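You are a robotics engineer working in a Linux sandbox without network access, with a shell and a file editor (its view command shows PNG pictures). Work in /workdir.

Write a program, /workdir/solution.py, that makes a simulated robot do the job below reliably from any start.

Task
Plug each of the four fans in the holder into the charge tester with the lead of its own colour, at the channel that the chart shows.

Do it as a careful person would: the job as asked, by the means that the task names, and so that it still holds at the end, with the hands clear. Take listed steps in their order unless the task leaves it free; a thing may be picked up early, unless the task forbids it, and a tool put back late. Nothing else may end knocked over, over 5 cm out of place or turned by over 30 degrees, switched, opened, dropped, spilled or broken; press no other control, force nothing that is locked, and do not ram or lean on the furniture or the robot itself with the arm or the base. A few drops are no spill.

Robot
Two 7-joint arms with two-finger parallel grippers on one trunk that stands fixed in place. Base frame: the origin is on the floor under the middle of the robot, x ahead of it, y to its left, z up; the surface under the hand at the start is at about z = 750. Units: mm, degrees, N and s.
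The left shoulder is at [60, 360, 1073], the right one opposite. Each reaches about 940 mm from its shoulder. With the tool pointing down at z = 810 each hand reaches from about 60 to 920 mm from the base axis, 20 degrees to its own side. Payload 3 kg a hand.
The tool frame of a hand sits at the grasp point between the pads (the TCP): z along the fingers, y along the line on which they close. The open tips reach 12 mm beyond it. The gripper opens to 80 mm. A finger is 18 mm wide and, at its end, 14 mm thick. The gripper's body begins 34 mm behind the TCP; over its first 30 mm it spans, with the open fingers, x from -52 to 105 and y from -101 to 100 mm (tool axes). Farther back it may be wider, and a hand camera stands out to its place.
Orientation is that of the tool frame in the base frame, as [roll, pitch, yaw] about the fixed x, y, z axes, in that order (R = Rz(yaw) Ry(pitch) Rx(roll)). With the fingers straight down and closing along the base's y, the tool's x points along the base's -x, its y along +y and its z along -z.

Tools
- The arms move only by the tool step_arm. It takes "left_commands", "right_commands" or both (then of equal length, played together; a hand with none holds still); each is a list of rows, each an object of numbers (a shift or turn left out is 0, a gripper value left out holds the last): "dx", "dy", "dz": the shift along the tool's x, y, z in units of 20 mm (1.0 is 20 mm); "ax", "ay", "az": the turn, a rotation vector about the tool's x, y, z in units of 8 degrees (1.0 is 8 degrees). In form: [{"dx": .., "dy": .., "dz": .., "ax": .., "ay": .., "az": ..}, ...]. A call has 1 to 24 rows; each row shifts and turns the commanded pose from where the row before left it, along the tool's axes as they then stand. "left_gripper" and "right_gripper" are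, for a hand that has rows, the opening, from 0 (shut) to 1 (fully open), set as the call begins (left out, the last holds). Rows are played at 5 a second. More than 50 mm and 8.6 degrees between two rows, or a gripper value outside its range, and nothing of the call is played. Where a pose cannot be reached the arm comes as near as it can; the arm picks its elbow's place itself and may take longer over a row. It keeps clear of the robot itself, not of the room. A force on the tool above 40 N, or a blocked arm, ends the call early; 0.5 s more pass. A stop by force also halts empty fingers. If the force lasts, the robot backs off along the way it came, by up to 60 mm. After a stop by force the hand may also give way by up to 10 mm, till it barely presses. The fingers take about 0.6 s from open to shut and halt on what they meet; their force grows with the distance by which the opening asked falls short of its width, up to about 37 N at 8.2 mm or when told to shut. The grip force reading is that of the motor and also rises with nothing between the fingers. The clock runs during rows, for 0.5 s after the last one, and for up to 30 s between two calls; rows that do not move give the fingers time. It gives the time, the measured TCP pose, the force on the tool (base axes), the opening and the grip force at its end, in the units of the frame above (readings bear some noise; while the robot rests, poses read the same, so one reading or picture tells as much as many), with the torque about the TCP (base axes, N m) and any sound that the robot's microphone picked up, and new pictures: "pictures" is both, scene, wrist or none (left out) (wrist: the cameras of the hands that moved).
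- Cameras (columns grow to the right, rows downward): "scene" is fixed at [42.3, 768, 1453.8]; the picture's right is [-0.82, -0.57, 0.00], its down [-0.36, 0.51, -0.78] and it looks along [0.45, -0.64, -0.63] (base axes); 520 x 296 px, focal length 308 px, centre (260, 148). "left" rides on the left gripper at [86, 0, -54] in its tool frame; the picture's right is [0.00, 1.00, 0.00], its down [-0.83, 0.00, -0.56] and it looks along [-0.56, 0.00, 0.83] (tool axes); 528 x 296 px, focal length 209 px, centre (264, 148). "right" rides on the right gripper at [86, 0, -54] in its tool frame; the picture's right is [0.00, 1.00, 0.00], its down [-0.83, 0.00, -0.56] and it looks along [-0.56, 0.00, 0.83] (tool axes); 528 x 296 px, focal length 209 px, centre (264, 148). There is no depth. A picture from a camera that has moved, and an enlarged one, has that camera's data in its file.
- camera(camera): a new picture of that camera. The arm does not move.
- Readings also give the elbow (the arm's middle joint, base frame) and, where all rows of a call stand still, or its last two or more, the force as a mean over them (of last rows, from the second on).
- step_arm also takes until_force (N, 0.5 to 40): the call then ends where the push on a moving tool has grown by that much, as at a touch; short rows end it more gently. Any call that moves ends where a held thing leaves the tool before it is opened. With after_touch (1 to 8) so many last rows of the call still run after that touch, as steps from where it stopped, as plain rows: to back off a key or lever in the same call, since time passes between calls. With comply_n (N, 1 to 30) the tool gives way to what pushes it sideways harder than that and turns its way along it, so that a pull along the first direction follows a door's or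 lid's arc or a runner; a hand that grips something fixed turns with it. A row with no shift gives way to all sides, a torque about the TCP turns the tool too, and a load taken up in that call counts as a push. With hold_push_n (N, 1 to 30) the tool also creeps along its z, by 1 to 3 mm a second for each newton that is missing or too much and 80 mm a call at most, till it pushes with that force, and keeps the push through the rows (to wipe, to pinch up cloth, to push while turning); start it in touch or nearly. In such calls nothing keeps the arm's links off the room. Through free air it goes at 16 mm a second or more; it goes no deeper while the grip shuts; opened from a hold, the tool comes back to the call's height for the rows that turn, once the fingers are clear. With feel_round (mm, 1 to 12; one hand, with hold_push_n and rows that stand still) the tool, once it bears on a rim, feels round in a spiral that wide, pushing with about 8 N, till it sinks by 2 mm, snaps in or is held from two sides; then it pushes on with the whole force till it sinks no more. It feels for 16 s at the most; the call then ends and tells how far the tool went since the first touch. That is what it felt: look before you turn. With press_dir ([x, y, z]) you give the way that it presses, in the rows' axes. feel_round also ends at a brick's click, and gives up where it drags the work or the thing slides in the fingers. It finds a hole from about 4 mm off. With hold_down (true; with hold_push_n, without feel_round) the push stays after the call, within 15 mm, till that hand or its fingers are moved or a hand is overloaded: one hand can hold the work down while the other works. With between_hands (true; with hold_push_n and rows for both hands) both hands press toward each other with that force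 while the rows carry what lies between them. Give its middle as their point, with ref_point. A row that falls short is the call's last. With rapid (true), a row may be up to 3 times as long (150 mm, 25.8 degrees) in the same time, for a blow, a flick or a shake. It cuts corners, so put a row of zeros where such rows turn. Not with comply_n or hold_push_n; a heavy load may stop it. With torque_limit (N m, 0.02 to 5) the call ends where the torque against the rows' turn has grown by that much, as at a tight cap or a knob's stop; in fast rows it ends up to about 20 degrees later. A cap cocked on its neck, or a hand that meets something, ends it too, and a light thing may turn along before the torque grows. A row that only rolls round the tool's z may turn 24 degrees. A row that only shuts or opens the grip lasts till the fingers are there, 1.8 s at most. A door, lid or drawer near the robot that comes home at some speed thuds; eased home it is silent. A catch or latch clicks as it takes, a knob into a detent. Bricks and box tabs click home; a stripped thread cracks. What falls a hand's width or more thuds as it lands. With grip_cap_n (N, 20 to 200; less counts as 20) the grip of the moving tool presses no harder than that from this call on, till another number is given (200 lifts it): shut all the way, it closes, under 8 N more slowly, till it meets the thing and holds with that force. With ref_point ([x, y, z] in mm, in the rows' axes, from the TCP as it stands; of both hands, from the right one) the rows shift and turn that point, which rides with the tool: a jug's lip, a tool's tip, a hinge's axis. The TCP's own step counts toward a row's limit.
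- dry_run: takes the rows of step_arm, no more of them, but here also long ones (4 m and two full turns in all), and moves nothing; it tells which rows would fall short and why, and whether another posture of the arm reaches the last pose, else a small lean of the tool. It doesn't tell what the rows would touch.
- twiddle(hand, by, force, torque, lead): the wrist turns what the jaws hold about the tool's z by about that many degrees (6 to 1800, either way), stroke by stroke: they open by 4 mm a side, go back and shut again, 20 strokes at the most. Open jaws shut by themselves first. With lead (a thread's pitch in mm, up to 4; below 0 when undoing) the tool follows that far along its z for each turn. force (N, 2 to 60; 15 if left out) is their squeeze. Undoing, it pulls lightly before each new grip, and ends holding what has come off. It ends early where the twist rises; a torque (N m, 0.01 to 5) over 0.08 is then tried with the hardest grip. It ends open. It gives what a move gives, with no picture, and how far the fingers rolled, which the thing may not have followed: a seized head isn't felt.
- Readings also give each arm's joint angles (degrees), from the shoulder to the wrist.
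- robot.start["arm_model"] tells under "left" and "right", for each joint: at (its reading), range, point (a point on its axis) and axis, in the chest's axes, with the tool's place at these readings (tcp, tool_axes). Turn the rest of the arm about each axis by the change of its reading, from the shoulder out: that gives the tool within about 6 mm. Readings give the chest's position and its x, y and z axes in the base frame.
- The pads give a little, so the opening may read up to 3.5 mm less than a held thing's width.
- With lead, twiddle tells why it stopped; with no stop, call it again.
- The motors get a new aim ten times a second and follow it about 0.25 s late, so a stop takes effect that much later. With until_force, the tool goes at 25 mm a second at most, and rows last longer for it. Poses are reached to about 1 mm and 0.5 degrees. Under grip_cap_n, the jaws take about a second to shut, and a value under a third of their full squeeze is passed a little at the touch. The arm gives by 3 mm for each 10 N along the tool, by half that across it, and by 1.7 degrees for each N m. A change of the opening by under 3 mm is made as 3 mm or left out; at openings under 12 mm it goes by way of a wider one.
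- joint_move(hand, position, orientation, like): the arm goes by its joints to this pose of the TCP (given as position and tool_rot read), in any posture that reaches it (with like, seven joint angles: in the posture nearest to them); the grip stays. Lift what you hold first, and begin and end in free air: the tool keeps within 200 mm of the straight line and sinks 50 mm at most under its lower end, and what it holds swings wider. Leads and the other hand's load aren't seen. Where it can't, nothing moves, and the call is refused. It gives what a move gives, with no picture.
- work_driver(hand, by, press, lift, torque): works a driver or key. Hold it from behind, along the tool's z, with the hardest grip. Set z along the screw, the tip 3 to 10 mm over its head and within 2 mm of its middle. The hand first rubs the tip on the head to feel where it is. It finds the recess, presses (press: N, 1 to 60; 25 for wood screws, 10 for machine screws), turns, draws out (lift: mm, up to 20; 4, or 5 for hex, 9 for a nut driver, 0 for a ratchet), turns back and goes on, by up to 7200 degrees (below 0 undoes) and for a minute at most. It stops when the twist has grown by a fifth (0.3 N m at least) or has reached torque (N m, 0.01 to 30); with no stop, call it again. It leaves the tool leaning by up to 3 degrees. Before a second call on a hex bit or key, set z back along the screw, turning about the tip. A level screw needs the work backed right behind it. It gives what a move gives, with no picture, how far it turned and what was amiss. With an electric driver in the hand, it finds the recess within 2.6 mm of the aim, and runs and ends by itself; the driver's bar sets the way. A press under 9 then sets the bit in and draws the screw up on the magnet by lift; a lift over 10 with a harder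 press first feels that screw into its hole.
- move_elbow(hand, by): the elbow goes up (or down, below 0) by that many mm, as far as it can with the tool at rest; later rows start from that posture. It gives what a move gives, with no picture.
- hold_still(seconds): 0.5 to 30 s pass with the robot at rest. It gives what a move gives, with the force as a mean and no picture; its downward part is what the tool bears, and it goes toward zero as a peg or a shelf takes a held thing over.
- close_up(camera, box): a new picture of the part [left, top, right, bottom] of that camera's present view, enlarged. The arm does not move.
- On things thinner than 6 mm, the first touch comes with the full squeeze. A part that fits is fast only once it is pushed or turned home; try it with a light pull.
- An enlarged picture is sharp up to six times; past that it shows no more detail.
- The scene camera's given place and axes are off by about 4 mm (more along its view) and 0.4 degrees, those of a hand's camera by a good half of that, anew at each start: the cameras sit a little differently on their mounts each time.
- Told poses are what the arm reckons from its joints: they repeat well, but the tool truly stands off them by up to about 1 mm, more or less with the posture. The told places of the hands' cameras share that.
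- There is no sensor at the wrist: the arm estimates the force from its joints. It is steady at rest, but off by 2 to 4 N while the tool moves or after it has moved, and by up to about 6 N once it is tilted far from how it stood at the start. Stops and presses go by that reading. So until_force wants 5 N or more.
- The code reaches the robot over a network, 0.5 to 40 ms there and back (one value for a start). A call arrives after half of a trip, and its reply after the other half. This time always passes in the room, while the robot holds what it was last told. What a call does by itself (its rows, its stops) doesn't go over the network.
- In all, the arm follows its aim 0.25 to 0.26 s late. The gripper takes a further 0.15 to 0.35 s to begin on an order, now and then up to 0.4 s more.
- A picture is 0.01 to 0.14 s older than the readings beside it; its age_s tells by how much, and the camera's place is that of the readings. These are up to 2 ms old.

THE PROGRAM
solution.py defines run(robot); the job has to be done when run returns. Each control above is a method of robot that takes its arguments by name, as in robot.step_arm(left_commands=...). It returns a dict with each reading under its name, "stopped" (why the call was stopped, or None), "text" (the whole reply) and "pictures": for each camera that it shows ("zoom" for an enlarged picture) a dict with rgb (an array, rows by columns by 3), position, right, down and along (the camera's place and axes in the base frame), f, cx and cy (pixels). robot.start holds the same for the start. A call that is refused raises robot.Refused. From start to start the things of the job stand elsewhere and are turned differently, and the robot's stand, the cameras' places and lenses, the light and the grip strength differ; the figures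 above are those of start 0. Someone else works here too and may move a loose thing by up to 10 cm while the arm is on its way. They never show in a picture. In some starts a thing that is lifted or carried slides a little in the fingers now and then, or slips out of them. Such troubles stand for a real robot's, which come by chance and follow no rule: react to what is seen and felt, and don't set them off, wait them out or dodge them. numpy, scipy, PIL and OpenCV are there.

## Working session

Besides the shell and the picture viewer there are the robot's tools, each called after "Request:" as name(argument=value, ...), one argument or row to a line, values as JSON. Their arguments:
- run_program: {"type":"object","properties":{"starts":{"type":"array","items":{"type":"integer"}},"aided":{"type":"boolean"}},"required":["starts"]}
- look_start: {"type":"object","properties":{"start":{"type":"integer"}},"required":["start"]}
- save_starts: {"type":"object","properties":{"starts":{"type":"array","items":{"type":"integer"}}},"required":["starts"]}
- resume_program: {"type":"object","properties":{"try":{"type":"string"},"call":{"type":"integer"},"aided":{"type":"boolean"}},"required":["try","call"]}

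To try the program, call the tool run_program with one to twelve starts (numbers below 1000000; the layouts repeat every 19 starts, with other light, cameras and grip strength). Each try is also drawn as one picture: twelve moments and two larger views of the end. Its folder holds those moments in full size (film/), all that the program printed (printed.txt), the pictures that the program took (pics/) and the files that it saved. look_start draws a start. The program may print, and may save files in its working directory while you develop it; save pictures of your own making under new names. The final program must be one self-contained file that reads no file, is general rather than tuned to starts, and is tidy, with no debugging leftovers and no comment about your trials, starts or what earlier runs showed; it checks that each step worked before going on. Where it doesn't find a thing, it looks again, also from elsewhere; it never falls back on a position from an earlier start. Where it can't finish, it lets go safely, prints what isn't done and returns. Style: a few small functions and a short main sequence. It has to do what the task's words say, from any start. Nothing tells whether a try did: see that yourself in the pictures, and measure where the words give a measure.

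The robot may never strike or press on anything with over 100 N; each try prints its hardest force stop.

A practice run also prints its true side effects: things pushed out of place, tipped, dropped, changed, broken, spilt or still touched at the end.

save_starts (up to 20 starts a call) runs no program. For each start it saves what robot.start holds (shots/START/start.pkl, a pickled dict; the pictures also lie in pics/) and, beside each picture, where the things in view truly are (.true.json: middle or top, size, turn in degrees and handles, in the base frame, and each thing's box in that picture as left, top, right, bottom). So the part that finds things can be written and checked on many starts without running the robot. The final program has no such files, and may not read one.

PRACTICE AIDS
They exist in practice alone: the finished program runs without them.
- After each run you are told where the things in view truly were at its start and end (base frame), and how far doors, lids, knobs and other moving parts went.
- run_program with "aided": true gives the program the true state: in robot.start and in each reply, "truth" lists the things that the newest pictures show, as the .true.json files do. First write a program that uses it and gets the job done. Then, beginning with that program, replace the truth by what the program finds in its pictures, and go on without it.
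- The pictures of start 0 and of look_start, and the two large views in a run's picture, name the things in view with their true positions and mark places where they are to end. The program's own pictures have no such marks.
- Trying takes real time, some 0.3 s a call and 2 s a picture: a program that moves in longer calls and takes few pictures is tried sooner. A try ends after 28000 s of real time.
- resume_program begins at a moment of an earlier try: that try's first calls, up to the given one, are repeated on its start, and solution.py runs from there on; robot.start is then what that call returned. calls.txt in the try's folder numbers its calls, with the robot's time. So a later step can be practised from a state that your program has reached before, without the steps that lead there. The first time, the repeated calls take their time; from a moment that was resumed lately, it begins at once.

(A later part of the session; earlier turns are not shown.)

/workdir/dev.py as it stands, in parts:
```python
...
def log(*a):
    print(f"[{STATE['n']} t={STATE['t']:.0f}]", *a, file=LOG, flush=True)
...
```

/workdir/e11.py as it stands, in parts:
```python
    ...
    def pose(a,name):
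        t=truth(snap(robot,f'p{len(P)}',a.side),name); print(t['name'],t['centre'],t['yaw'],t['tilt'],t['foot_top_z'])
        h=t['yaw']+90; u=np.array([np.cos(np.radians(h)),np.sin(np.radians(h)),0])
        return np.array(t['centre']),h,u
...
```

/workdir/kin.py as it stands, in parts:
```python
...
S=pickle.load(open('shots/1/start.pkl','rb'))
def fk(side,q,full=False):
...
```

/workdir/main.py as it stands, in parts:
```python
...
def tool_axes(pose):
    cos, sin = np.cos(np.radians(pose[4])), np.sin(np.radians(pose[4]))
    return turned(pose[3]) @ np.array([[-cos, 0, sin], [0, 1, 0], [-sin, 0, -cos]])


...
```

Request:
run_program(
  starts=[1,4,10,14],
  aided=true,
)

```text
start 1: the program ran to its end; ended at 254 s after 168 calls; force stops 0; side effects: none; picture: runs/019_start1/film.png
truly, at the start (base frame, mm): white lead middle [454.0, 154.0, 752.0]; small white plug middle [504.0, 411.0, 754.0], turned -11.0 degrees; wide white plug middle [403.0, -106.0, 754.0], turned 170.0 degrees; pink lead middle [324.0, 8.0, 754.0]; small pink plug middle [309.0, 271.0, 754.0], turned 3.0 degrees; wide pink plug middle [336.0, -258.0, 754.0], turned 178.0 degrees; purple lead middle [452.0, 55.0, 753.0]; small purple plug middle [484.0, 314.0, 754.0], turned -5.0 degrees; wide purple plug middle [421.0, -208.0, 754.0], turned 173.0 degrees; black lead middle [328.0, 12.0, 752.0]; small black plug middle [350.0, 274.0, 754.0], turned -6.0 degrees; wide black plug middle [300.0, -254.0, 754.0], turned 175.0 degrees; white test fan middle [598.0, 340.0, 804.0], turned -180.0 degrees; pink test fan middle [598.0, 264.0, 804.0], turned -180.0 degrees; purple test fan middle [598.0, 188.0, 804.0], turned -180.0 degrees; black test fan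 middle [598.0, 112.0, 804.0], turned -180.0 degrees
truly, at the end (base frame, mm): white lead middle [455.0, 151.0, 753.0]; small white plug middle [504.0, 408.0, 754.0], turned -10.0 degrees; wide white plug middle [486.0, -81.0, 755.0], turned -113.0 degrees; pink lead middle [367.0, 66.0, 762.0]; small pink plug middle [501.0, 264.0, 796.0], turned -90.0 degrees; wide pink plug middle [327.0, -194.0, 754.0], turned -176.0 degrees; purple lead middle [447.0, 56.0, 753.0]; small purple plug middle [483.0, 314.0, 754.0], turned -6.0 degrees; wide purple plug middle [421.0, -208.0, 754.0], turned 174.0 degrees; black lead middle [341.0, -12.0, 759.0]; small black plug middle [500.0, 113.0, 796.0], turned -90.0 degrees; wide black plug middle [300.0, -254.0, 754.0], turned 172.0 degrees; pink test fan middle [598.0, 264.0, 804.0], turned 180.0 degrees; purple test fan middle [598.0, 188.0, 804.0], turned -180.0 degrees; white test fan middle [598.0, 340.0, 804.0], turned -180.0 degrees; black test fan middle [597.0, 112.0, 804.0], turned 180.0 degrees
Not done: the small white plug is not in its socket.
Not done: the wide white plug is not in its socket.
Not done: the wide pink plug is not in its socket.
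Not done: the small purple plug is not in its socket.
Not done: the wide purple plug is not in its socket.
Not done: the wide black plug is not in its socket.

start 4: the program ran to its end; ended at 374 s after 260 calls; force stops 0; side effects: none; picture: runs/019_start4/film.png
truly, at the start (base frame, mm): white lead middle [464.0, 54.0, 752.0]; small white plug middle [428.0, 311.0, 754.0], turned 3.0 degrees; wide white plug middle [509.0, -206.0, 754.0], turned -170.0 degrees; pink lead middle [270.0, 121.0, 752.0]; small pink plug middle [284.0, 380.0, 754.0], turned 2.0 degrees; wide pink plug middle [264.0, -144.0, 754.0], turned 178.0 degrees; purple lead middle [444.0, 127.0, 753.0]; small purple plug middle [444.0, 384.0, 754.0], turned 7.0 degrees; wide purple plug middle [455.0, -135.0, 754.0], turned -177.0 degrees; black lead middle [274.0, 52.0, 753.0]; small black plug middle [263.0, 308.0, 754.0], turned -2.0 degrees; wide black plug middle [293.0, -207.0, 754.0], turned -178.0 degrees; pink test fan middle [598.0, 314.0, 804.0], turned -180.0 degrees; white test fan middle [598.0, 390.0, 804.0], turned -180.0 degrees; purple test fan middle [598.0, 238.0, 804.0], turned -180.0 degrees; black test fan middle [598.0, 162.0, 804.0], turned -180.0 degrees
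truly, at the end (base frame, mm): white lead middle [466.0, 58.0, 753.0]; small white plug middle [429.0, 318.0, 754.0], turned 8.0 degrees; wide white plug middle [509.0, -206.0, 754.0], turned -170.0 degrees; pink lead middle [270.0, 121.0, 752.0]; small pink plug middle [284.0, 380.0, 754.0], turned 2.0 degrees; wide pink plug middle [264.0, -144.0, 754.0], turned 178.0 degrees; purple lead middle [446.0, 163.0, 772.0]; small purple plug middle [499.0, 238.0, 797.0], turned -89.0 degrees; wide purple plug middle [501.0, 31.0, 797.0], turned -90.0 degrees; black lead middle [327.0, 36.0, 761.0]; wide black plug middle [293.0, -207.0, 754.0], turned -179.0 degrees; white test fan middle [598.0, 390.0, 804.0], turned -180.0 degrees; pink test fan middle [598.0, 314.0, 804.0], turned -180.0 degrees; purple test fan middle [597.0, 238.0, 804.0], turned 180.0 degrees; red tape gun middle [459.0, 624.0, 779.0], turned 10.0 degrees; black test fan middle [598.0, 162.0, 804.0], turned 180.0 degrees
Not done: the small white plug is not in its socket.
Not done: the wide white plug is not in its socket.
Not done: the small pink plug is not in its socket.
Not done: the wide pink plug is not in its socket.
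Not done: the wide black plug is not in its socket.

start 10: the program ran to its end; ended at 320 s after 237 calls; force stops 0; side effects: none; picture: runs/019_start10/film.png
truly, at the start (base frame, mm): white lead middle [444.0, 71.0, 752.0]; small white plug middle [485.0, 327.0, 754.0], turned -9.0 degrees; wide white plug middle [423.0, -191.0, 754.0], turned 173.0 degrees; pink lead middle [327.0, 4.0, 752.0]; wide pink plug middle [334.0, -263.0, 754.0], turned -178.0 degrees; purple lead middle [446.0, -3.0, 754.0]; small purple plug middle [467.0, 256.0, 754.0], turned -8.0 degrees; wide purple plug middle [445.0, -267.0, 754.0], turned 179.0 degrees; black lead middle [452.0, 56.0, 756.0]; small black plug middle [444.0, 315.0, 754.0], turned -1.0 degrees; wide black plug middle [484.0, -207.0, 754.0], turned -175.0 degrees; pink test fan middle [598.0, 214.0, 804.0], turned -180.0 degrees; purple test fan middle [598.0, 138.0, 804.0], turned -180.0 degrees; white test fan middle [598.0, 290.0, 804.0], turned -180.0 degrees; black test fan middle [598.0, 62.0, 804.0], turned -180.0 degrees; red tape gun middle [459.0, 524.0, 779.0], turned 10.0 degrees
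truly, at the end (base frame, mm): white lead middle [443.0, 75.0, 759.0]; small white plug middle [486.0, 329.0, 754.0], turned -10.0 degrees; wide white plug middle [499.0, -123.0, 797.0], turned -90.0 degrees; pink lead middle [327.0, 4.0, 752.0]; small pink plug middle [319.0, 268.0, 754.0], turned 2.0 degrees; wide pink plug middle [334.0, -263.0, 754.0], turned -178.0 degrees; purple lead middle [445.0, -2.0, 753.0]; small purple plug middle [467.0, 257.0, 754.0], turned -7.0 degrees; wide purple plug middle [445.0, -267.0, 754.0], turned 179.0 degrees; black lead middle [455.0, 13.0, 760.0]; wide black plug middle [485.0, -209.0, 754.0], turned -172.0 degrees; white test fan middle [598.0, 290.0, 804.0], turned -180.0 degrees; pink test fan middle [598.0, 214.0, 804.0], turned -180.0 degrees; purple test fan middle [598.0, 138.0, 804.0], turned -180.0 degrees; red tape gun middle [459.0, 524.0, 779.0], turned 10.0 degrees; black test fan middle [598.0, 62.0, 804.0], turned 180.0 degrees
Not done: the small white plug is not in its socket.
Not done: the small pink plug is not in its socket.
Not done: the wide pink plug is not in its socket.
Not done: the small purple plug is not in its socket.
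Not done: the wide purple plug is not in its socket.
Not done: the wide black plug is not in its socket.

start 14: the program ran to its end; ended at 1181 s after 654 calls; force stops 0; side effects: none; picture: runs/019_start14/film.png
truly, at the start (base frame, mm): white lead middle [431.0, 223.0, 752.0]; small white plug middle [448.0, 487.0, 754.0], turned -14.0 degrees; wide white plug middle [417.0, -44.0, 754.0], turned 176.0 degrees; pink lead middle [291.0, 108.0, 752.0]; wide pink plug middle [279.0, -160.0, 754.0], turned 178.0 degrees; purple lead middle [464.0, 161.0, 752.0]; small purple plug middle [456.0, 422.0, 754.0], turned 5.0 degrees; wide purple plug middle [466.0, -106.0, 754.0], turned -179.0 degrees; black lead middle [417.0, 261.0, 753.0]; small black plug middle [485.0, 514.0, 754.0], turned -13.0 degrees; wide black plug middle [364.0, 0.0, 754.0], turned 166.0 degrees; pink test fan middle [598.0, 364.0, 804.0], turned -180.0 degrees; white test fan middle [598.0, 440.0, 804.0], turned -180.0 degrees; purple test fan middle [598.0, 288.0, 804.0], turned -180.0 degrees; black test fan middle [598.0, 212.0, 804.0], turned -180.0 degrees; red tape gun middle [459.0, 674.0, 779.0], turned 10.0 degrees
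truly, at the end (base frame, mm): white lead middle [403.0, 231.0, 752.0]; small white plug middle [377.0, 491.0, 754.0], turned -8.0 degrees; wide white plug middle [418.0, -35.0, 754.0], turned 177.0 degrees; pink lead middle [286.0, 108.0, 752.0]; wide pink plug middle [279.0, -160.0, 754.0], turned 178.0 degrees; purple lead middle [409.0, 272.0, 762.0]; small purple plug middle [423.0, 531.0, 754.0], turned -4.0 degrees; wide purple plug middle [500.0, 81.0, 797.0], turned -90.0 degrees; black lead middle [425.0, 194.0, 761.0]; small black plug middle [502.0, 212.0, 797.0], turned -90.0 degrees; wide black plug middle [364.0, -6.0, 754.0], turned 173.0 degrees; red tape gun middle [459.0, 674.0, 779.0], turned 10.0 degrees; white test fan middle [598.0, 440.0, 804.0], turned -180.0 degrees; pink test fan middle [598.0, 364.0, 804.0], turned -180.0 degrees; purple test fan middle [598.0, 288.0, 804.0], turned -180.0 degrees; black test fan middle [598.0, 212.0, 804.0], turned -180.0 degrees
truly, parts that move: brown carton right bottom flap turns from 90 (shut) to 0 (open) degrees: -0 at the start, -0 to -0 on the way, -0 at the end; brown carton right wall turns from 90 (shut) to 0 (open) degrees: 2 at the start, 2 to 2 on the way, 2 at the end
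Not done: the small white plug is not in its socket.
Not done: the wide white plug is not in its socket.
Not done: the small pink plug is not in its socket.
Not done: the wide pink plug is not in its socket.
Not done: the small purple plug is not in its socket.
Not done: the wide black plug is not in its socket.
```

```bash
cd /workdir; python3 sm.py 019
```

```text
019_start1 |41 sbl(349,268,82)S15 OK |60 spi(306,268,94)F-25 OKf |95 wwh(401,-102,-101)P-15 >(382,-98) |114 wwh(381,-96,-105)F-6 STOP@129 FAILf |136 wpi(324,-191,-90)P-15 MISS WRONG:wbl |142 wbl(357,80,12)P-15 MISS WRONG:wbl |147 wbl(357,80,12)P-15 MISS WRONG:wbl |152 wbl(357,80,12)S6 MISS WRONG:wbl WRONG:wbl WRONG:wbl |end 254s cpu 26
019_start10 |42 sbl(445,311,90)P15 >(392,286) |62 sbl(393,292,120)F0 OKf |83 spi(321,265,90)F-25 MISS WRONG:spi |89 spi(336,-49,-98)S0 MISS |94 spu(467,253,82)P15 MISS |99 spu(467,252,82)P15 MISS |103 spu(467,252,82)P15 MISS |107 swh(486,325,79)P15 MISS |111 spu(467,252,82)P15 MISS |115 swh(486,325,79)P15 MISS |119 spu(467,252,82)P15 MISS |123 spi(320,264,90)F-25 MISS |127 spi(320,264,90)F-25 MISS |131 swh(486,325,79)P15 MISS |135 spi(320,264,90)F-25 MISS |139 swh(486,325,79)P15 MISS |143 spi(320,264,90)F-25 MISS |147 spu(467,252,82)P15 MISS |151 swh(486,325,79)P15 MISS |155 spu(467,252,82)P15 MISS |161 wwh(423,-186,-98)P-15 >(383,-164) |181 wwh(380,-170,-90)F-6 OK |201 wpi(333,-259,-90)F-15 MISS |211 wpu(445,-262,-90)P15 MISS |221 wpu(445,-262,-90)P25 MISS |end 320s cpu 52
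019_start14 |43 sbl(483,512,79)P15 >(390,428) |62 sbl(387,441,120)S0 OK |81 spu(453,421,90)P15 >(390,428) NF:spi |100 spu(390,429,101)S0 FAILff >(382,428) |135 spu(382,428,101)S0 FAILff >(382,476) NF:spi |170 spu(382,477,101)S0 >(406,492) NF:spi |190 spu(406,492,98)S0 >(374,492) NF:spi |209 spu(373,493,101)S0 FAILff >(398,508) NF:spi |245 spu(399,507,98)S0 >(366,508) NF:spi |264 swh(447,484,75)P15 >(390,476) NF:spi |283 swh(387,473,90)S0 FAILff >(390,468) NF:spi |319 spu(373,503,98)S0 FAILff >(342,516) NF:spi |353 swh(390,478,86)S0 FAILff >(382,484) NF:spi |387 swh(382,484,86)S0 >(382,484) NF:spi |407 spu(342,516,101)S0 >(422,532) NF:spi |427 spu(423,532,94)S0 MISS NF:spi |432 swh(381,486,86)S0 >(374,484) NF:spi |452 swh(374,484,86)S0 FAILff >(374,484) NF:spi |487 spu(422,531,90)S0 MISS NF:spi |491 swh(373,486,82)S0 >(374,484) |512 wpu(445,14,-79)P15 >(327,18) |531 wpu(327,24,-90)F-25 OKf WRONG:wbl |552 wwh(418,-30,-94)P-15 MISS NF:wpi |558 wbl(367,0,-90)F-6 MISS NF:wpi |563 wbl(367,-0,-90)F-6 MISS WRONG:wbl WRONG:wpi |568 wwh(417,-32,-94)P-15 MISS WRONG:wbl WRONG:wpi |574 wwh(417,-32,-94)P-15 MISS WRONG:wbl WRONG:wpi |580 wwh(417,-32,-94)P-15 MISS WRONG:wpi |586 wbl(367,-0,-90)F-15 MISS WRONG:wbl WRONG:wpi |591 wwh(417,-32,-94)P-15 MISS WRONG:wbl WRONG:wpi |597 wwh(417,-32,-94)P-15 MISS WRONG:wbl WRONG:wpi |603 wwh(417,-32,-94)P-15 MISS WRONG:wpi |609 wbl(367,-0,-90)F-15 MISS WRONG:wbl WRONG:wpi |614 wwh(417,-32,-94)P-15 MISS WRONG:wbl WRONG:wpi |620 wwh(417,-32,-94)P-15 MISS WRONG:wbl WRONG:wpi |626 wwh(417,-32,-94)P-15 MISS WRONG:wbl WRONG:wpi |632 wwh(417,-32,-94)P-15 MISS WRONG:wbl WRONG:wpi |638 wwh(417,-32,-94)P-15 MISS WRONG:wbl WRONG:wpi |644 wwh(417,-32,-94)P-15 MISS WRONG:wbl WRONG:wpi |650 wwh(417,-32,-94)P-15 MISS |end 1181s cpu 59
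019_start4 |44 sbl(264,305,90)P-35 >(383,306) |63 sbl(383,306,79)S0 OK |83 spu(445,380,98)P15 >(455,450) |103 spu(454,449,94)F0 OK |122 swh(428,315,94)P-15 MISS WRONG:spi |128 swh(428,315,94)P-15 MISS NF:spi |134 swh(428,316,94)P-15 MISS NF:spi |139 swh(428,315,94)P-15 MISS NF:spi |144 swh(428,315,94)P-15 MISS |149 swh(428,315,94)P-15 MISS WRONG:spi |162 spi(284,377,86)P-25 MISS |166 spi(284,377,86)P-25 MISS |170 spi(284,377,86)P-25 MISS |174 spi(284,377,86)P-25 MISS |178 spi(284,377,94)P-25 MISS WRONG:swh |182 spi(284,377,86)P-25 MISS WRONG:swh |186 spi(284,377,86)P-25 MISS WRONG:swh |190 spi(284,377,90)P-25 MISS WRONG:swh |194 spi(284,377,86)P-25 MISS WRONG:swh |198 spi(284,377,90)P-25 MISS |203 wpu(451,-67,-90)P15 >(383,-72) |224 wpu(385,-68,-90)F-6 OKf |244 wbl(294,-203,-90)F-15 MISS WRONG:wbl WRONG:wbl WRONG:wbl |end 374s cpu 41
```

```bash
cd /workdir; cat > lg.sh <<'EOF'
#!/bin/bash
# lg.sh run start from to
awk -v a=$3 -v b=$4 '{n=substr($1,2)+0; if (n>=a && n<=b) print}' runs/$1_start$2/log.txt | grep -v '   pic\|touch_down\|> next_move' | sed -e 's/; the commanded.*//' -e "s/'//g" -e 's/  */ /g' -e 's/ (the readings are from after the stop)//' -e 's/the force on the tool/F/' -e 's/stopped in row/SR/' -e 's/ (\(left\|right\) hand)//' -e "s/{'name.*centre/{/" | cut -c1-${W:-200}
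EOF
chmod +x lg.sh; ./lg.sh 019 10 81 99; echo; ./lg.sh 019 1 76 86;  ./lg.sh 019 1 126 140
```

```text
[81 t=126] . s l 1 [ 430.4 226.5 1001.3] [-180. -28. 180.] w 0.0 F [1.5 1.5 0.8] q [-10 -6 26 133 10 80 11] {left_gripper: 0.0} 
[83 t=126] find small purple at [467.6 253. 754. ] h 86 err [-0.6 -1.1] 4.0 z [750.0, 758.0] tilt 88
[83 t=126] find small pink at [320.6 265. 754. ] h 90 err [ 0.2 -1.5] -2.0 z [750.0, 757.0] tilt 90
[83 t=126] find small white at [486.6 326. 754. ] h 79 err [ 0.4 -1. ] -2.0 z [750.0, 757.0] tilt 90
[83 t=126] < next_move (small pink, Grasp(pinch=False, turn=-180, tilt=-25), False)
[83 t=126] > pick (left, small pink, P([320.6 265. 754. ] 90), Grasp(pinch=False, turn=-180, tilt=-25)) 
[84 t=132] . s l 24 [370.9 244. 924.3] [-180. -26. -30.] w 20.1 F [ 0. -0.5 -1.7] q [-16 -38 57 174 90 25 109] {left_gripper: 0.24375} 
[85 t=133] . s l 12 [368.7 248.3 918.6] [-180. -26. -20.] w 20.1 F [-0.9 -1.5 -1.8] q [-10 -30 54 174 90 12 119] {left_gripper: 0.24375} 
[85 t=133] < pick None
[86 t=134] . s l 24 [367.7 249. 918. ] [180. -26. -18.] w 0.0 F [-0.5 -1.3 -0.9] q [ -6 -28 50 174 90 10 119] {left_gripper: 0.0} 
[87 t=135] . s l 3 [366.9 250.1 917.8] [180. -27. -18.] w 0.0 F [-0.5 -1.3 -2.8] q [ -2 -25 46 174 91 6 118] {left_gripper: 0.0} 
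[89 t=135] find small purple at [466.6 252. 754. ] h 83 err [-1.8 -0.3] 1.0 z [750.0, 758.0] tilt 88
[89 t=135] find small pink at [335.6 -49. 754. ] h -98 err [-314.1 -5.5] 170.0 z [750.0, 757.0] tilt 90
[89 t=135] find small white at [485.6 325. 754. ] h 79 err [-0.8 -0.2] -2.0 z [750.0, 757.0] tilt 90
[89 t=135] < next_move (small pink, Grasp(pinch=False, turn=0, tilt=0), True)
[89 t=135] > pick (left, small pink, P([335.6 -49. 754. ] -98), Grasp(pinch=False, turn=0, tilt=0)) 
[90 t=138] . s l 15 [366. 249.3 917.6] [180. -27. -18.] w 20.1 F [-0.1 -0.1 -3.6] q [ 2 -24 43 174 91 4 118] {left_gripper: 0.24375} 
[90 t=138] < pick None
[91 t=140] . s l 24 [365.2 250.6 917.5] [180. -27. -17.] w 0.0 F [ 1.4 -0.6 -3.2] q [ 4 -23 40 174 90 3 119] {left_gripper: 0.0} 
[92 t=141] . s l 3 [362.7 251.4 920.7] [180. -27. -9.] w 0.0 F [ 1.7 0.6 -1.5] q [ 37 -14 7 167 110 -14 102] {left_gripper: 0.0} 
[94 t=141] find small purple at [466.6 253. 754. ] h 82 err [-0.8 -0.1] 0.0 z [750.0, 758.0] tilt 88
[94 t=141] find small pink at [319.6 264. 754. ] h 94 err [-0.8 -0.4] 2.0 z [750.0, 757.0] tilt 90
[94 t=141] find small white at [485.6 325. 754. ] h 79 err [-0.8 -0.2] -2.0 z [750.0, 757.0] tilt 90
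[94 t=141] < next_move (small purple, Grasp(pinch=True, turn=-90, tilt=15), True)
[94 t=141] > pick (left, small purple, P([466.6 253. 754. ] 82), Grasp(pinch=True, turn=-90, tilt=15)) 
[95 t=145] . s l 24 [397. 253.6 900.2] [179. -13. 51.] w 42.5 F [ 0.1 0.8 -0.4] q [ 51 11 -23 135 164 -33 93] {left_gripper: 0.53125} 
[96 t=146] . s l 2 [397. 253.7 899.7] [179. -13. 51.] w 42.5 F [0.1 0.6 0. ] q [ 51 11 -23 135 164 -33 92] {left_gripper: 0.53125} 
[96 t=146] < pick None
[97 t=148] . s l 19 [397.1 253.9 899.4] [179. -13. 53.] w 0.0 F [ 0.2 1.3 -0.7] q [ 51 11 -24 135 164 -33 94] {left_gripper: 0.0} 
[99 t=148] find small purple at [466.6 252. 754. ] h 82 err [-1.8 -0.3] 0.0 z [750.0, 758.0] tilt 88
[99 t=148] find small pink at [319.6 265. 754. ] h 86 err [ 0.2 -0.5] -6.0 z [750.0, 757.0] tilt 90
[99 t=148] find small white at [485.6 326. 754. ] h 82 err [ 0.2 -0. ] 1.0 z [750.0, 757.0] tilt 90
[99 t=148] < next_move (small purple, Grasp(pinch=True, turn=-90, tilt=15), True)
[99 t=148] > pick (left, small purple, P([466.6 252. 754. ] 82), Grasp(pinch=True, turn=-90, tilt=15)) 

[76 t=119] . s l 7 [492.5 263.9 807.5] [-180. -24. -2.] w 20.0 F [-0.6 -0.3 1.7] q [-153 -22 164 132 -161 -4 -7] {left_gripper: 0.24375} 
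[77 t=121] . s l 4 [500.3 264.8 869.7] [-180. -25. -2.] w 20.0 F [-0.8 -0.7 1.5] q [-138 -16 147 132 -159 -11 -9] 
[78 t=128] . s l 24 [ 429.2 276.3 1001.2] [ 180. -28. -180.] w 0.0 F [-0.1 -0.6 -1.6] q [-120 11 132 135 -2 79 15] {left_gripper: 0.0} 
[79 t=128] . s l 1 [ 429.2 276.6 1001.2] [ 180. -28. -180.] w 0.0 F [ 0. -0.3 -1.4] q [-120 11 132 135 -2 79 15] {left_gripper: 0.0} 
[81 t=128] find small purple at [482.3 310.1 754. ] h 86 err [-0.7 1.4] 1.0 z [750.0, 759.0] tilt 87
[81 t=128] find small white at [502.3 408.1 754. ] h 79 err [0.1 1.1] 0.0 z [750.0, 757.0] tilt 90
[81 t=128] < next_move None
[82 t=134] . s l 24 [ 428.4 235.3 1000.7] [180. -28. -56.] w 0.0 F [ 0. -0.6 -0.1] q [-149 31 164 167 25 24 119] {left_gripper: 0.0} 
[83 t=134] . s l 23 [ 428.3 235.6 1000.6] [180. -28. -55.] w 0.0 F [ 0.3 -0.9 -0.2] q [-149 31 164 167 25 23 119] {left_gripper: 0.0} 
[85 t=134] find small purple at [483.3 308.1 754. ] h 86 err [-2.6 0.1] 1.0 z [750.0, 759.0] tilt 87
[85 t=134] find small white at [503.3 407.1 754. ] h 75 err [-0.7 -0.1] -4.0 z [750.0, 757.0] tilt 90
[85 t=134] < next_move None
[86 t=137] . s l 24 [429.5 236.9 999.5] [180. -28. -55.] w 0.0 F [-0.4 -1.8 0.3] q [-149 31 163 167 25 22 119] {left_gripper: 0.0} 
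[126 t=202] . s r 6 [478.1 -73.8 806.2] [-180. -6. 0.] w 14.8 F [-0.8 -2. -0.6] q [ 9 24 22 137 -37 19 -117] {until_force: 12} 
[127 t=203] . s r 3 [478.7 -72.6 806.2] [180. -6. -0.] w 14.8 F [-1. -0.6 -1.4] q [ 8 24 22 136 -36 20 -117] 
[128 t=206] . s r 20 [484.8 -72.6 805.9] [180. -6. 0.] w 14.8 F [-4.6 -0.8 0.1] q [ 8 24 22 135 -37 21 -118] {until_force: 15} SR 13: F changed by as much as was asked
[129 t=210] . s r 3 [487.8 -68.8 812.4] [180. -6. 0.] w 0.0 F [-1.6 -0.4 -0.6] q [ 8 24 23 135 -36 22 -118] {feel_round: 4, hold_push_n: 24} SR 3: the held thing left the tool
[130 t=212] . s r 8 [499.5 -69.4 812.4] [180. -5. 0.] w 0.0 F [-23.2 -3.3 7.2] q [ 7 25 24 132 -35 23 -120] {hold_push_n: 24} 
[131 t=214] . s r 6 [492.8 -69.7 812.4] [-180. -6. 0.] w 0.0 F [-0.2 -1.7 0.1] q [ 7 24 24 134 -36 21 -119] 
[131 t=214] < insert False
[132 t=215] . s r 4 [492.2 -69.4 869.7] [-180. -6. 0.] w 0.0 F [-1.5 -2.2 0.8] q [ 1 16 32 136 -25 27 -127] 
[133 t=220] . s r 24 [ 428.6 -149.2 1002.5] [-180. -28. 180.] w 0.0 F [-1.6 1.4 -1.4] q [ 8 -1 17 128 12 79 20] {right_gripper: 0.0} 
[134 t=221] . s r 1 [ 428.7 -149.2 1002.3] [-180. -28. 180.] w 0.0 F [-1.4 1.3 -1.5] q [ 8 -1 17 128 12 79 20] {right_gripper: 0.0} 
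[136 t=221] find wide purple at [ 420.2 -204. 754. ] h -98 err [ 0.6 -1.2] -2.0 z [750.0, 759.0] tilt 90
[136 t=221] find wide white at [480.2 -80. 754. ] h -22 err [-1.2 -1.4] 1.0 z [749.0, 761.0] tilt 85
[136 t=221] find wide black at [ 301.2 -249. 754. ] h -98 err [-0.6 0.5] 0.0 z [750.0, 759.0] tilt 90
[136 t=221] find wide pink at [ 324.2 -191. 754. ] h -90 err [ 1.4 -2.6] -4.0 z [750.0, 759.0] tilt 90
[136 t=221] < next_move (wide pink, Grasp(pinch=True, turn=90, tilt=-15), True)
[136 t=221] > pick (right, wide pink, P([ 324.2 -191. 754. ] -90), Grasp(pinch=True, turn=90, tilt=-15)) 
[137 t=227] . s r 24 [ 387.4 -168. 946.5] [-180. -23. 36.] w 49.0 F [-1.3 -0.3 0.2] q [-28 -52 71 165 85 45 118] {right_gripper: 0.6125} 
[138 t=228] . s r 24 [ 387.2 -167.6 946.6] [-180. -23. 35.] w 49.0 F [-1.5 -0.8 1.1] q [-30 -59 73 164 88 51 119] {right_gripper: 0.6125} 
[138 t=228] < pick None
[139 t=229] . s r 24 [ 387.4 -167.9 946.5] [-180. -23. 35.] w 0.0 F [-0.9 -1.5 1. ] q [-30 -59 73 164 88 51 119] {right_gripper: 0.0} 
[140 t=230] . s r 5 [ 387.4 -167.9 946.6] [-180. -23. 35.] w 0.0 F [-1.2 -1.3 1. ] q [-30 -59 73 164 88 51 119] {right_gripper: 0.0} 
```

```bash
cd /workdir; grep 'socket\|mount' runs/019_start14/log.txt | grep -v find_ | cut -c1-100; ./lg.sh 019 14 102 123; for s in 1 4 10; do grep 'mount' runs/019_start$s/log.txt; grep '] socket' runs/019_start$s/log.txt | sed 's/.*err//' | tr '\n' ' '; echo; done
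```

```text
[2 t=3] mount left [ 84.9   1.7 -54.8]
[4 t=5] mount right [ 83.4  -0.8 -50.5]
[39 t=41] socket small white P([508.2 440.  796.5] 0) err [-1.8 -0.   0. ]
[39 t=41] socket wide white P([509.3  26.4 796.5] -0) err [-0.7 -0.6  0. ]
[39 t=41] socket small pink P([508.3 363.9 796.5] 0) err [-1.7 -0.1  0. ]
[39 t=41] socket wide pink P([509.  -81.5 796.5] -0) err [-1.  -0.5  0. ]
[39 t=41] socket small purple P([508.3 287.9 796.5] 0) err [-1.7 -0.1  0. ]
[39 t=41] socket wide purple P([509.1  80.4 796.5] -0) err [-0.9 -0.6  0. ]
[39 t=41] socket small black P([508.3 211.9 796.5] 0) err [-1.7 -0.1  0. ]
[39 t=41] socket wide black P([508.8 -27.6 796.5] -0) err [-1.2 -0.6  0. ]
[102 t=154] fit 1.00 at [391.2 428.3 753.8] h 99 err [-0.6 -0.6] 0.0 z [750.0, 757.0] tilt 90
[103 t=156] . s l 4 [391.8 426.7 802. ] [-180. -0. -81.] w 20.0 F [ 2.1 0. -2.8] q [-34 25 30 136 150 -25 -60] 
[104 t=158] . s l 9 [392.2 426.5 771.9] [-180. 0. -81.] w 20.0 F [-0.6 0.1 -2.3] q [-28 29 24 136 145 -21 -54] {until_force: 10} 
[105 t=159] . s l 3 [391. 426.8 772.2] [180. -0. -81.] w 20.0 F [-1.3 -0.8 -3.9] q [-29 29 25 136 146 -21 -55] 
[106 t=163] . s l 18 [391.4 426.7 762.6] [180. 0. -81.] w 20.0 F [ 0.3 -0.3 -2.4] q [-27 30 23 135 144 -20 -54] {until_force: 5} SR 14: F changed by as much as was asked
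[107 t=164] . s l 3 [391.3 426.7 763.5] [180. 0. -81.] w 20.0 F [ 0.3 0. -2.7] q [-27 30 23 135 144 -20 -54] 
[108 t=166] . s l 7 [391.3 426.7 763.5] [180. 0. -81.] w 11.1 F [ 0.3 0. -2.7] q [-27 30 23 135 144 -20 -54] {left_gripper: 0.0} 
[108 t=166] < pick P([391.2 428.3 753.8] 99)
[108 t=166] > insert (left, small purple, P([391.2 428.3 753.8] 99), Grasp(pinch=False, turn=0, tilt=0)) 
[109 t=168] . s l 7 [390.7 426.2 828.3] [180. 0. -81.] w 11.1 F [ 0.7 -0.2 -0.9] q [-40 22 35 136 152 -28 -62] 
[110 t=172] . s l 15 [455.4 288. 828.5] [ 180. 0. -180.] w 11.1 F [-1.4 0.4 -0.4] q [ -7 28 22 122 160 -33 -150] 
[111 t=173] . s l 5 [468.8 288. 806.5] [ 180. -0. -180.] w 11.1 F [ 2.2 1.9 -0.2] q [ -8 33 24 119 156 -33 -147] 
[112 t=176] . s l 6 [484.6 287.8 805. ] [-180. 0. 180.] w 11.1 F [ 1.6 0.5 -1.6] q [ -3 34 17 115 164 -33 -155] {until_force: 12} 
[113 t=177] . s l 3 [483.9 287.9 806.3] [-180. 0. 180.] w 11.1 F [ 0.9 0.2 -1.3] q [ -2 34 16 115 163 -33 -155] 
[114 t=178] . s l 18 [483.5 287.9 805.3] [-180. 0. 180.] w 11.1 F [ 0.7 0.5 -1.3] q [ -2 34 16 115 163 -33 -154] {until_force: 15} 
[115 t=191] . s l 3 [489.9 288.3 805.7] [180. 1. 180.] w 11.1 F [-5.7 0.2 1.8] q [ -2 34 16 114 162 -33 -154] {feel_round: 4, hold_push_n: 24} 
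[116 t=192] . s l 8 [490.1 288.4 805.6] [180. 1. 180.] w 11.1 F [-6.9 -1.4 3.9] q [ -2 34 16 114 162 -33 -154] {hold_push_n: 24} 
[117 t=193] . s l 5 [477.5 288.4 804.6] [ 180. 0. -180.] w 11.1 F [ 0. -1.2 -2. ] q [ -2 33 16 117 163 -32 -153] 
[118 t=194] . s l 3 [469.5 288.4 806.3] [-180. -0. 180.] w 11.1 F [2.1 1.5 0.1] q [ -6 33 20 118 160 -32 -151] 
[119 t=197] . s l 6 [484.8 287.5 805.5] [ 180. 0. -180.] w 11.1 F [-0.4 -0.4 -3.2] q [ -2 34 16 115 163 -33 -154] {until_force: 12} 
[120 t=198] . s l 3 [483.9 287.6 806.7] [180. 0. 180.] w 11.1 F [ 0. -0.5 -3.4] q [ -2 34 16 115 163 -33 -154] 
[121 t=200] . s l 18 [484.5 287.9 804.9] [-180. 0. 180.] w 11.1 F [ 0.1 -0.9 -1.3] q [ -3 34 17 115 163 -33 -155] {until_force: 15} 
[122 t=212] . s l 3 [490.5 288.8 805.7] [-180. 1. 180.] w 11.1 F [-2.8 1. 0.5] q [ -3 34 17 114 163 -33 -155] {feel_round: 7, hold_push_n: 24} 
[123 t=213] . s l 8 [490.6 288.7 805.7] [-180. 1. 180.] w 11.1 F [-6. 2.3 3.5] q [ -3 34 17 114 163 -33 -155] {hold_push_n: 24} 
[2 t=2] mount left [ 83.6   0.9 -54.3]
[4 t=5] mount right [ 84.2   2.5 -52.3]
 [-1.9  0.2  0. ]  [-1.8 -0.1  0. ]  [-1.7  0.1  0. ]  [-1.5 -0.1  0. ]  [-1.5  0.3  0. ]  [-1.5  0.1  0. ]  [-1.8  0.2  0. ]  [-2.1 -0.1  0. ] 
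[2 t=3] mount left [ 84.   -2.  -50.7]
[4 t=6] mount right [ 85.1   1.  -54. ]
 [-1.4  0.3  0. ]  [-0.5  0.   0. ]  [-1.4  0.3  0. ]  [-0.8  0.   0. ]  [-1.4  0.4  0. ]  [-0.6 -0.1  0. ]  [-1.3  0.4  0. ]  [-0.5 -0.1  0. ] 
[2 t=3] mount left [ 84.    0.2 -53.7]
[4 t=5] mount right [ 86.8   1.2 -53.3]
 [-0.4  0.1  0. ]  [-1.2 -0.5  0. ]  [-0.3 -0.1  0. ]  [-1.1 -0.4  0. ]  [-0.7 -0.4  0. ]  [-1.1 -0.   0. ]  [-0.6 -0.2  0. ]  [-1.1 -0.4  0. ] 
```

```bash
cd /workdir; python3 -c "
import pickle,numpy as np
s=pickle.load(open('shots/0/start.pkl','rb'));m=s['arm_model']
for side in m:
  if side in('left','right'):
    print(side,{k:v for k,v in m[side].items() if k!='joints'})
    for j in m[side]['joints']: print(j)
"; cat kin.py | head -50; awk '{n=substr($1,2)+0; if (n>=40 && n<=104) print}' runs/019_start14/log.txt | grep '   \. ' | sed -e 's/ w .* q/ q/' -e 's/{.*//' -e 's/  */ /g' -e 's/ t=[0-9]*\] . s//' | awk 'NR%2==1' | cut -c1-100
```

```text
left {'at': [-8.62, -18.01, 0.08, 128.96, 0.02, 69.05, -8.56], 'range': [[-164.0, 164.0], [-99.0, 99.0], [-164.0, 164.0], [6.0, 174.0], [-164.0, 164.0], [-33.0, 179.0], [-209.0, 119.0]], 'point': [[60.0, 360.0, 0.0], [60.0, 360.0, 0.0], [-36.6, 345.4, 300.5], [41.0, 357.0, 326.0], [424.8, 414.7, 265.8], [424.8, 414.7, 265.8], [511.8, 427.8, 158.8]], 'axis': [[0.0, 0.0, -1.0], [-0.1499, 0.9887, 0.0], [0.3057, 0.0463, -0.951], [-0.1487, 0.9889, 0.0004], [-0.9235, -0.139, 0.3576], [-0.1488, 0.9889, 0.0], [0.0, 0.0, 1.0]], 'slides': [False, False, False, False, False, False, False], 'tcp': [511.8, 427.8, 58.8], 'tool_axes': [[-1.0, 0.0, 0.0], [0.0, 1.0, 0.0], [0.0, 0.0, -1.0]]}
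import numpy as np,pickle
from scipy.spatial.transform import Rotation as Rot
from scipy.optimize import least_squares
from base import ori
S=pickle.load(open('shots/1/start.pkl','rb'))
def fk(side,q,full=False):
    m=S['arm_model'][side]
    R=np.eye(3);t=np.zeros(3);pts=[]
    for a,p,q0,qi in zip(m['axis'],m['point'],m['at'],q):
        a=np.array(a);p=np.array(p)
        pts.append(R@p+t+[0,0,1073])
        Q=Rot.from_rotvec(a/np.linalg.norm(a)*(qi-q0),degrees=True).as_matrix()
        t=R@(p-Q@p)+t;R=R@Q
    out=R@m['tcp']+t+[0,0,1073],R@np.array(m['tool_axes']).T
    return (*out,pts) if full else out
def ik(side,p,R,q0,margin=0,w=0.001):
    lo,hi=np.array(S['arm_model'][side]['range']).T
    def f(q):
        a,B=fk(side,q)
        return np.r_[a-p,Rot.from_matrix(B@R.T).as_rotvec(degrees=True)*3,w*(q-q0)]
    r=least_squares(f,np.clip(q0,lo+margin+.1,hi-margin-.1),bounds=(lo+margin,hi-margin))
    return r.x,np.linalg.norm(r.fun[:6])
if __name__=='__main__':
    np.set_printoptions(precision=0,suppress=True,linewidth=200)
    print(fk('left',S['left_joint angles']))
    q0=np.array(S['left_joint angles'])
    for yaw,tilt in ((90,0),(0,0),(0,-15),(0,-25)):
        for x in (400,360,340,320,300,280,260,240):
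            q,e=ik('left',np.array([x,360,762.]),ori(yaw,tilt),q0,2)
            print(yaw,tilt,x,q,round(e,1),fk('left',q,1)[2][3])
[40 l 7 [ 427.3 375.6 1002.7] [ 180. -28. -180.] q [ -2 -9 0 137 -1 80 -1] 
[44 l 8 [483.6 514.8 863.5] [-180. 15. 169.] q [ -9 6 -8 152 42 12 -67] 
[47 l 8 [483.8 514. 774.1] [180. 15. 167.] q [-28 24 15 143 71 0 -98] 
[49 l 3 [483.9 513.9 767. ] [180. 15. 167.] q [ -29 26 17 142 73 0 -101] 
[51 l 5 [483.8 513.9 802.7] [180. 15. 167.] q [-22 18 9 147 61 5 -88] 
[53 l 3 [391.1 430.8 803. ] [180. 8. 180.] q [ -6 9 7 164 60 -1 -60] 
[55 l 3 [391.2 431. 773.4] [-180. 8. 179.] q [-22 20 24 153 96 -7 -98] 
[57 l 3 [390.6 431. 768.9] [-180. 8. 179.] q [ -14 20 16 152 104 -6 -105] 
[59 l 5 [390.6 431.2 870. ] [180. 8. 179.] q [ -4 -11 -9 172 1 12 -15] 
[63 l 18 [387.5 439.3 861.8] [-180. 0. -60.] q [-24 -9 12 168 5 21 103] 
[66 l 9 [389.4 440.5 772.1] [180. 0. -62.] q [-15 14 0 164 -4 2 107] 
[68 l 18 [388.6 439.5 762.6] [180. 0. -62.] q [-11 16 0 164 11 0 96] 
[70 l 7 [388.3 440. 763.3] [-180. 0. -62.] q [-10 16 -1 164 10 0 97] 
[72 l 17 [455.4 212. 828.7] [-180. 0. -180.] q [ 11 9 9 152 -4 18 23] 
[74 l 6 [484.4 212. 805.8] [-180. -0. -180.] q [ 11 16 7 146 -6 18 24] 
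[76 l 7 [495.9 211.3 806.2] [180. -0. 180.] q [ 11 17 7 144 -7 19 24] 
[78 l 7 [ 428.3 375. 1002.9] [-180. -28. -180.] q [ -2 -8 0 136 -1 80 -1] 
[82 l 8 [451.6 424.4 864.3] [ 180. 15. -180.] q [ 6 -1 -10 164 30 1 -34] 
[85 l 9 [453.2 423.8 774. ] [-180. 15. -178.] q [ 3 23 -1 142 119 -1 -115] 
[87 l 3 [452.6 423.6 767.1] [ 180. 15. -178.] q [ 7 24 -4 141 124 0 -118] 
[89 l 5 [452.5 423.2 802.1] [ 180. 15. -178.] q [ -7 17 11 147 105 -5 -101] 
[91 l 3 [390.5 430.6 803.7] [ 180. 7. -174.] q [ 1 9 0 165 57 -1 -50] 
[93 l 3 [390.3 430.5 773.1] [ 180. 8. -174.] q [-42 24 43 158 76 -17 -73] 
[95 l 3 [390.6 431.5 768.9] [-180. 7. -174.] q [-40 24 40 157 78 -16 -75] 
[97 l 5 [389.7 430.7 869.4] [ 180. 8. -174.] q [ -77 22 77 146 131 -30 -133] 
[101 l 15 [390.3 427.4 861.8] [180. 0. -79.] q [-36 16 29 135 165 -31 -74] 
[104 l 9 [392.2 426.5 771.9] [-180. 0. -81.] q [-28 29 24 136 145 -21 -54] Traceback (most recent call last):
  File "<string>", line 7, in <module>
    for j in m[side]['joints']: print(j)
             ~~~~~~~^^^^^^^^^^
KeyError: 'joints'
```

```bash
cd /workdir; cat > k3.py <<'EOF'
from kin import *
import main as M
np.set_printoptions(precision=0,suppress=True,linewidth=200)
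def ik2(side,pose,sw,q0):
    R=M.tool_axes(pose);p=pose[:3];lo,hi=np.array(S['arm_model'][side]['range']).T;out=1 if side=='left' else -1
    def swv(pts):
        a=pts[5]-pts[0];a/=np.linalg.norm(a);e=pts[3]-pts[0];up=np.array([0,0,1.])-a*a[2];up/=np.linalg.norm(up)
        return np.degrees(np.arctan2(out*np.cross(up,a)@e,up@e))
    def f(q):
        a,B,pts=fk(side,q,1);return np.r_[a-p,Rot.from_matrix(B@R.T).as_rotvec(degrees=True)*3,.3*(swv(pts)-sw),1e-3*(q-q0)]
    r=least_squares(f,q0,bounds=(lo,hi));return r.x,round(np.linalg.norm(r.fun[:7]),1),fk(side,r.x,1)[2][3]
if __name__=='__main__':
  for side,poses in (('left',[(430,330,1001,0,-28),(400,380,862,90,0),(400,380,762,90,0),(400,380,766,0,15),(300,330,762,90,0),(260,330,762,90,0),(260,330,862,90,0),(495,100,806,0,0),(595,440,806,0,0)]),('right',[(430,-130,1001,0,-28),(380,-150,762,-90,6),(270,-260,762,-90,6),(495,-200,806,0,6),(595,80,806,0,6)])):
    for sw in (30,55):
      q=np.array([-50,30,50,130,30,60,-30.])
      for p in poses:
        q,e,el=ik2(side,np.array(p,float),sw,q);print(side[0],sw,p,q,e,el)
  T=pickle.load(open('runs/016_start0/T.pkl','rb'))
EOF
python3 k3.py; cat shots/*/pics/*.true.json | python3 -c "
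import sys,re,json,glob
seen=set()
for f in sorted(glob.glob('shots/0/pics/*.true.json')+glob.glob('shots/10/pics/*.true.json')):
    d=json.load(open(f)); d=d if isinstance(d,list) else d.get('things',d)
    for t in d:
        if 'lead' not in t['name'] and 'plug' not in t['name'] and 'test fan' not in t['name'] and (f[6:8],t['name']) not in seen:
            seen.add((f[6:8],t['name']));print(f[6:8],{k:v for k,v in t.items() if k in('name','centre','size','foot_top_z')})
"
```

```text
l 30 (430, 330, 1001, 0, -28) [ 81. -29. -73. 135. -20.  84.  25.] 0.0 [ 116.  505. 1360.]
l 30 (400, 380, 862, 90, 0) [ 62. -23. -77. 164. -47.  30. 119.] 2.5 [  82.  489. 1372.]
l 30 (400, 380, 762, 90, 0) [ 149.  -18. -164.  160.  -45.    6.  119.] 8.7 [ 220.  430. 1349.]
l 30 (400, 380, 766, 0, 15) [ 100.  -36. -126.  155. -120.   23.   85.] 0.0 [ 164.  569. 1301.]
l 30 (300, 330, 762, 90, 0) [ 155.  -11. -164.  174.  -38.    1.  119.] 21.9 [ 195.  398. 1368.]
l 30 (260, 330, 762, 90, 0) [ 151.  -15. -164.  174.  -44.    3.  119.] 40.0 [ 208.  415. 1359.]
l 30 (260, 330, 862, 90, 0) [ 51. -35. -62. 174. -41.  48. 119.] 54.6 [  24.  521. 1355.]
l 30 (495, 100, 806, 0, 0) [-27.  38.  53. 131. -55.  37.  68.] 0.0 [ 299.  407. 1290.]
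l 30 (595, 440, 806, 0, 0) [-61.  40.  50. 125. -52.  39.  26.] 0.0 [ 234.  544. 1279.]
l 55 (430, 330, 1001, 0, -28) [ 91. -53. -77. 133. -35.  94.  41.] 0.0 [ 144.  599. 1280.]
l 55 (400, 380, 862, 90, 0) [ 63. -24. -78. 163. -48.  31. 119.] 9.8 [  80.  496. 1369.]
l 55 (400, 380, 762, 90, 0) [ 149.  -18. -164.  160.  -45.    6.  119.] 15.6 [ 220.  430. 1349.]
l 55 (400, 380, 766, 0, 15) [  81.  -57. -116.  159. -119.   43.   69.] 0.0 [  88.  653. 1215.]
l 55 (300, 330, 762, 90, 0) [  41.  -99. -132.  174. -127.   89.  119.] 41.6 [-130.  605.  970.]
l 55 (260, 330, 762, 90, 0) [  40.  -99. -132.  174. -124.   93.  119.] 47.5 [-135.  600.  969.]
l 55 (260, 330, 862, 90, 0) [ 52. -36. -63. 174. -42.  49. 119.] 55.1 [  21.  529. 1350.]
l 55 (495, 100, 806, 0, 0) [-42.  60.  70. 129. -76.  57.  78.] 0.0 [ 327.  493. 1207.]
l 55 (595, 440, 806, 0, 0) [-76.  61.  68. 122. -74.  58.  36.] 0.0 [ 204.  625. 1199.]
r 30 (430, -130, 1001, 0, -28) [-60.  28.  92. 127. -12.  78.  43.] 0.0 [ 207. -446. 1352.]
r 30 (380, -150, 762, -90, 6) [ 56.  20. -18. 154.  10.  10. 119.] 11.0 [ 182. -222. 1343.]
r 30 (270, -260, 762, -90, 6) [-12.  34.  55. 165.  87. -32.  43.] 0.0 [ 285. -340. 1309.]
r 30 (495, -200, 806, 0, 6) [-46.  36.  57. 140. -71.  32.  71.] 0.0 [ 264. -470. 1303.]
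r 30 (595, 80, 806, 0, 6) [  7.  53.  39.  93. -49.  47.  68.] 0.0 [ 342. -272. 1213.]
r 55 (430, -130, 1001, 0, -28) [-57.  52.  95. 125. -30.  86.  60.] 0.0 [ 263. -520. 1273.]
r 55 (380, -150, 762, -90, 6) [ 55.  20. -17. 154.  10.  10. 119.] 18.4 [ 184. -224. 1343.]
r 55 (270, -260, 762, -90, 6) [-14.  35.  56. 165.  87. -33.  42.] 7.0 [ 289. -347. 1305.]
r 55 (495, -200, 806, 0, 6) [-60.  58.  72. 139. -87.  53.  75.] 0.0 [ 270. -565. 1217.]
r 55 (595, 80, 806, 0, 6) [ -7.  68.  61.  91. -73.  61.  76.] 0.0 [ 375. -325. 1154.]
10 {'name': 'red tape gun', 'centre': [459.0, 524.0, 779.0], 'size': [307.0, 125.0, 58.0], 'foot_top_z': [750.0, 808.0]}
```

```bash
cd /workdir; cat > k4.py <<'EOF'
from k3 import *
for side,poses in (('left',[(430,330,1001,0,-28),(400,380,862,90,0),(400,380,762,120,0),(400,380,766,0,15),(480,480,766,0,25),(300,330,762,90,0),(260,330,762,90,0),(260,330,862,90,0),(260,330,862,0,-15),(495,60,806,0,0),(595,440,806,0,0)]),('right',[(430,-130,1001,0,-28),(380,-150,762,-120,6),(270,-260,762,-90,6),(270,-260,862,-90,6),(490,-260,766,0,25),(495,-200,806,0,6),(595,80,806,0,6)])):
    for sw in (-30,-50):
      q=np.array([60,30,-50,130,30,60,-30.])
      for p in poses:
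        q,e,el=ik2(side,np.array(p,float),sw,q);print(side[0],sw,p,q,e,el)
EOF
python3 k4.py
```

```text
l -30 (430, 330, 1001, 0, -28) [-73. -29.  73. 135.  23.  86. -18.] 0.0 [  97.  210. 1360.]
l -30 (400, 380, 862, 90, 0) [-73. -30.  83. 162.  57.  37.  47.] 0.0 [  94.  192. 1351.]
l -30 (400, 380, 762, 120, 0) [-109.  -35.  125.  155.   84.   28.   58.] 0.0 [ 197.  173. 1303.]
l -30 (400, 380, 766, 0, 15) [-107.  -35.  126.  156.  120.   25.  -92.] 0.0 [ 189.  167. 1303.]
l -30 (480, 480, 766, 0, 25) [-133.  -38.  129.  144.  124.   30. -113.] 0.0 [ 269.  231. 1288.]
l -30 (300, 330, 762, 90, 0) [-84. -32. 122. 168. 102.  28.  29.] 0.0 [ 109.  149. 1317.]
l -30 (260, 330, 762, 90, 0) [-76. -31. 121. 173. 110.  28.  27.] 0.0 [  80.  149. 1322.]
l -30 (260, 330, 862, 90, 0) [-48. -82.  87. 174.  79.  88.  49.] 39.2 [ -89.   74. 1123.]
l -30 (260, 330, 862, 0, -15) [-47. -57.  77. 174.  62.  72. -36.] 10.4 [ -54.  118. 1261.]
l -30 (495, 60, 806, 0, 0) [-91. -40. 129. 127.  53.  38.  -1.] 0.0 [ 129.  120. 1283.]
l -30 (595, 440, 806, 0, 0) [-136.  -40.  130.  125.   52.   39.  -43.] 0.0 [ 281.  235. 1279.]
l -50 (430, 330, 1001, 0, -28) [-82. -48.  77. 133.  35.  94. -31.] 0.0 [ 109.  130. 1299.]
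l -50 (400, 380, 862, 90, 0) [-76. -50.  88. 160.  73.  53.  38.] 0.0 [  83.  107. 1278.]
l -50 (400, 380, 762, 120, 0) [-95. -53. 115. 155.  93.  47.  57.] 0.0 [ 159.   95. 1236.]
l -50 (400, 380, 766, 0, 15) [-91. -52. 116. 159. 119.  41. -79.] 0.0 [ 139.   89. 1237.]
l -50 (480, 480, 766, 0, 25) [-117.  -55.  117.  147.  125.   46. -100.] 0.0 [ 254.  144. 1223.]
l -50 (300, 330, 762, 90, 0) [-69. -49. 115. 169. 105.  46.  34.] 0.0 [  38.   88. 1253.]
l -50 (260, 330, 762, 90, 0) [-65. -42. 117. 174. 110.  40.  33.] 2.3 [  26.  111. 1282.]
l -50 (260, 330, 862, 90, 0) [-48. -89.  89. 174.  82.  95.  48.] 37.1 [ -92.   71. 1083.]
l -50 (260, 330, 862, 0, -15) [-48. -65.  80. 174.  67.  79. -38.] 6.3 [ -67.   96. 1218.]
l -50 (495, 60, 806, 0, 0) [-78. -56. 114. 125.  71.  53.  -9.] 0.0 [  76.   69. 1220.]
l -50 (595, 440, 806, 0, 0) [-123.  -57.  115.  123.   70.   54.  -52.] 0.0 [ 277.  163. 1217.]
r -30 (430, -130, 1001, 0, -28) [111.  28. -92. 125.  34.  89.   2.] 0.0 [  83. -192. 1352.]
r -30 (380, -150, 762, -120, 6) [101.  37. -53. 148.  65.  31. 110.] 0.0 [  82. -121. 1295.]
r -30 (270, -260, 762, -90, 6) [117.  33. -56. 169.  96.  24.  57.] 0.0 [  27. -142. 1314.]
r -30 (270, -260, 862, -90, 6) [154.  65. -96. 174.  73.  66.  74.] 17.1 [-157. -161. 1214.]
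r -30 (490, -260, 766, 0, 25) [ 77.  41. -46. 139. 131.  15. -86.] 0.0 [ 175. -128. 1272.]
r -30 (495, -200, 806, 0, 6) [ 87.  36. -57. 141.  67.  28. -25.] 0.0 [ 140. -141. 1302.]
r -30 (595, 80, 806, 0, 6) [ 73.  53. -39.  94.  39.  43.  19.] 0.0 [ 193.  -96. 1212.]
r -50 (430, -130, 1001, 0, -28) [109.  47. -95. 123.  46.  99.  -9.] 0.0 [  64. -120. 1294.]
r -50 (380, -150, 762, -120, 6) [115.  55. -64. 146.  79.  49. 103.] 0.0 [  11.  -76. 1227.]
r -50 (270, -260, 762, -90, 6) [132.  50. -63. 169. 100.  42.  61.] 0.0 [ -63. -114. 1250.]
r -50 (270, -260, 862, -90, 6) [154.  73. -93. 174.  77.  73.  72.] 13.9 [-172. -152. 1171.]
r -50 (490, -260, 766, 0, 25) [ 94.  57. -59. 143. 125.  30. -66.] 0.0 [ 108.  -66. 1208.]
r -50 (495, -200, 806, 0, 6) [100.  54. -69. 140.  82.  45. -31.] 0.0 [  90.  -78. 1235.]
r -50 (595, 80, 806, 0, 6) [ 86.  65. -57.  92.  61.  53.   9.] 0.0 [ 152.  -60. 1165.]
```

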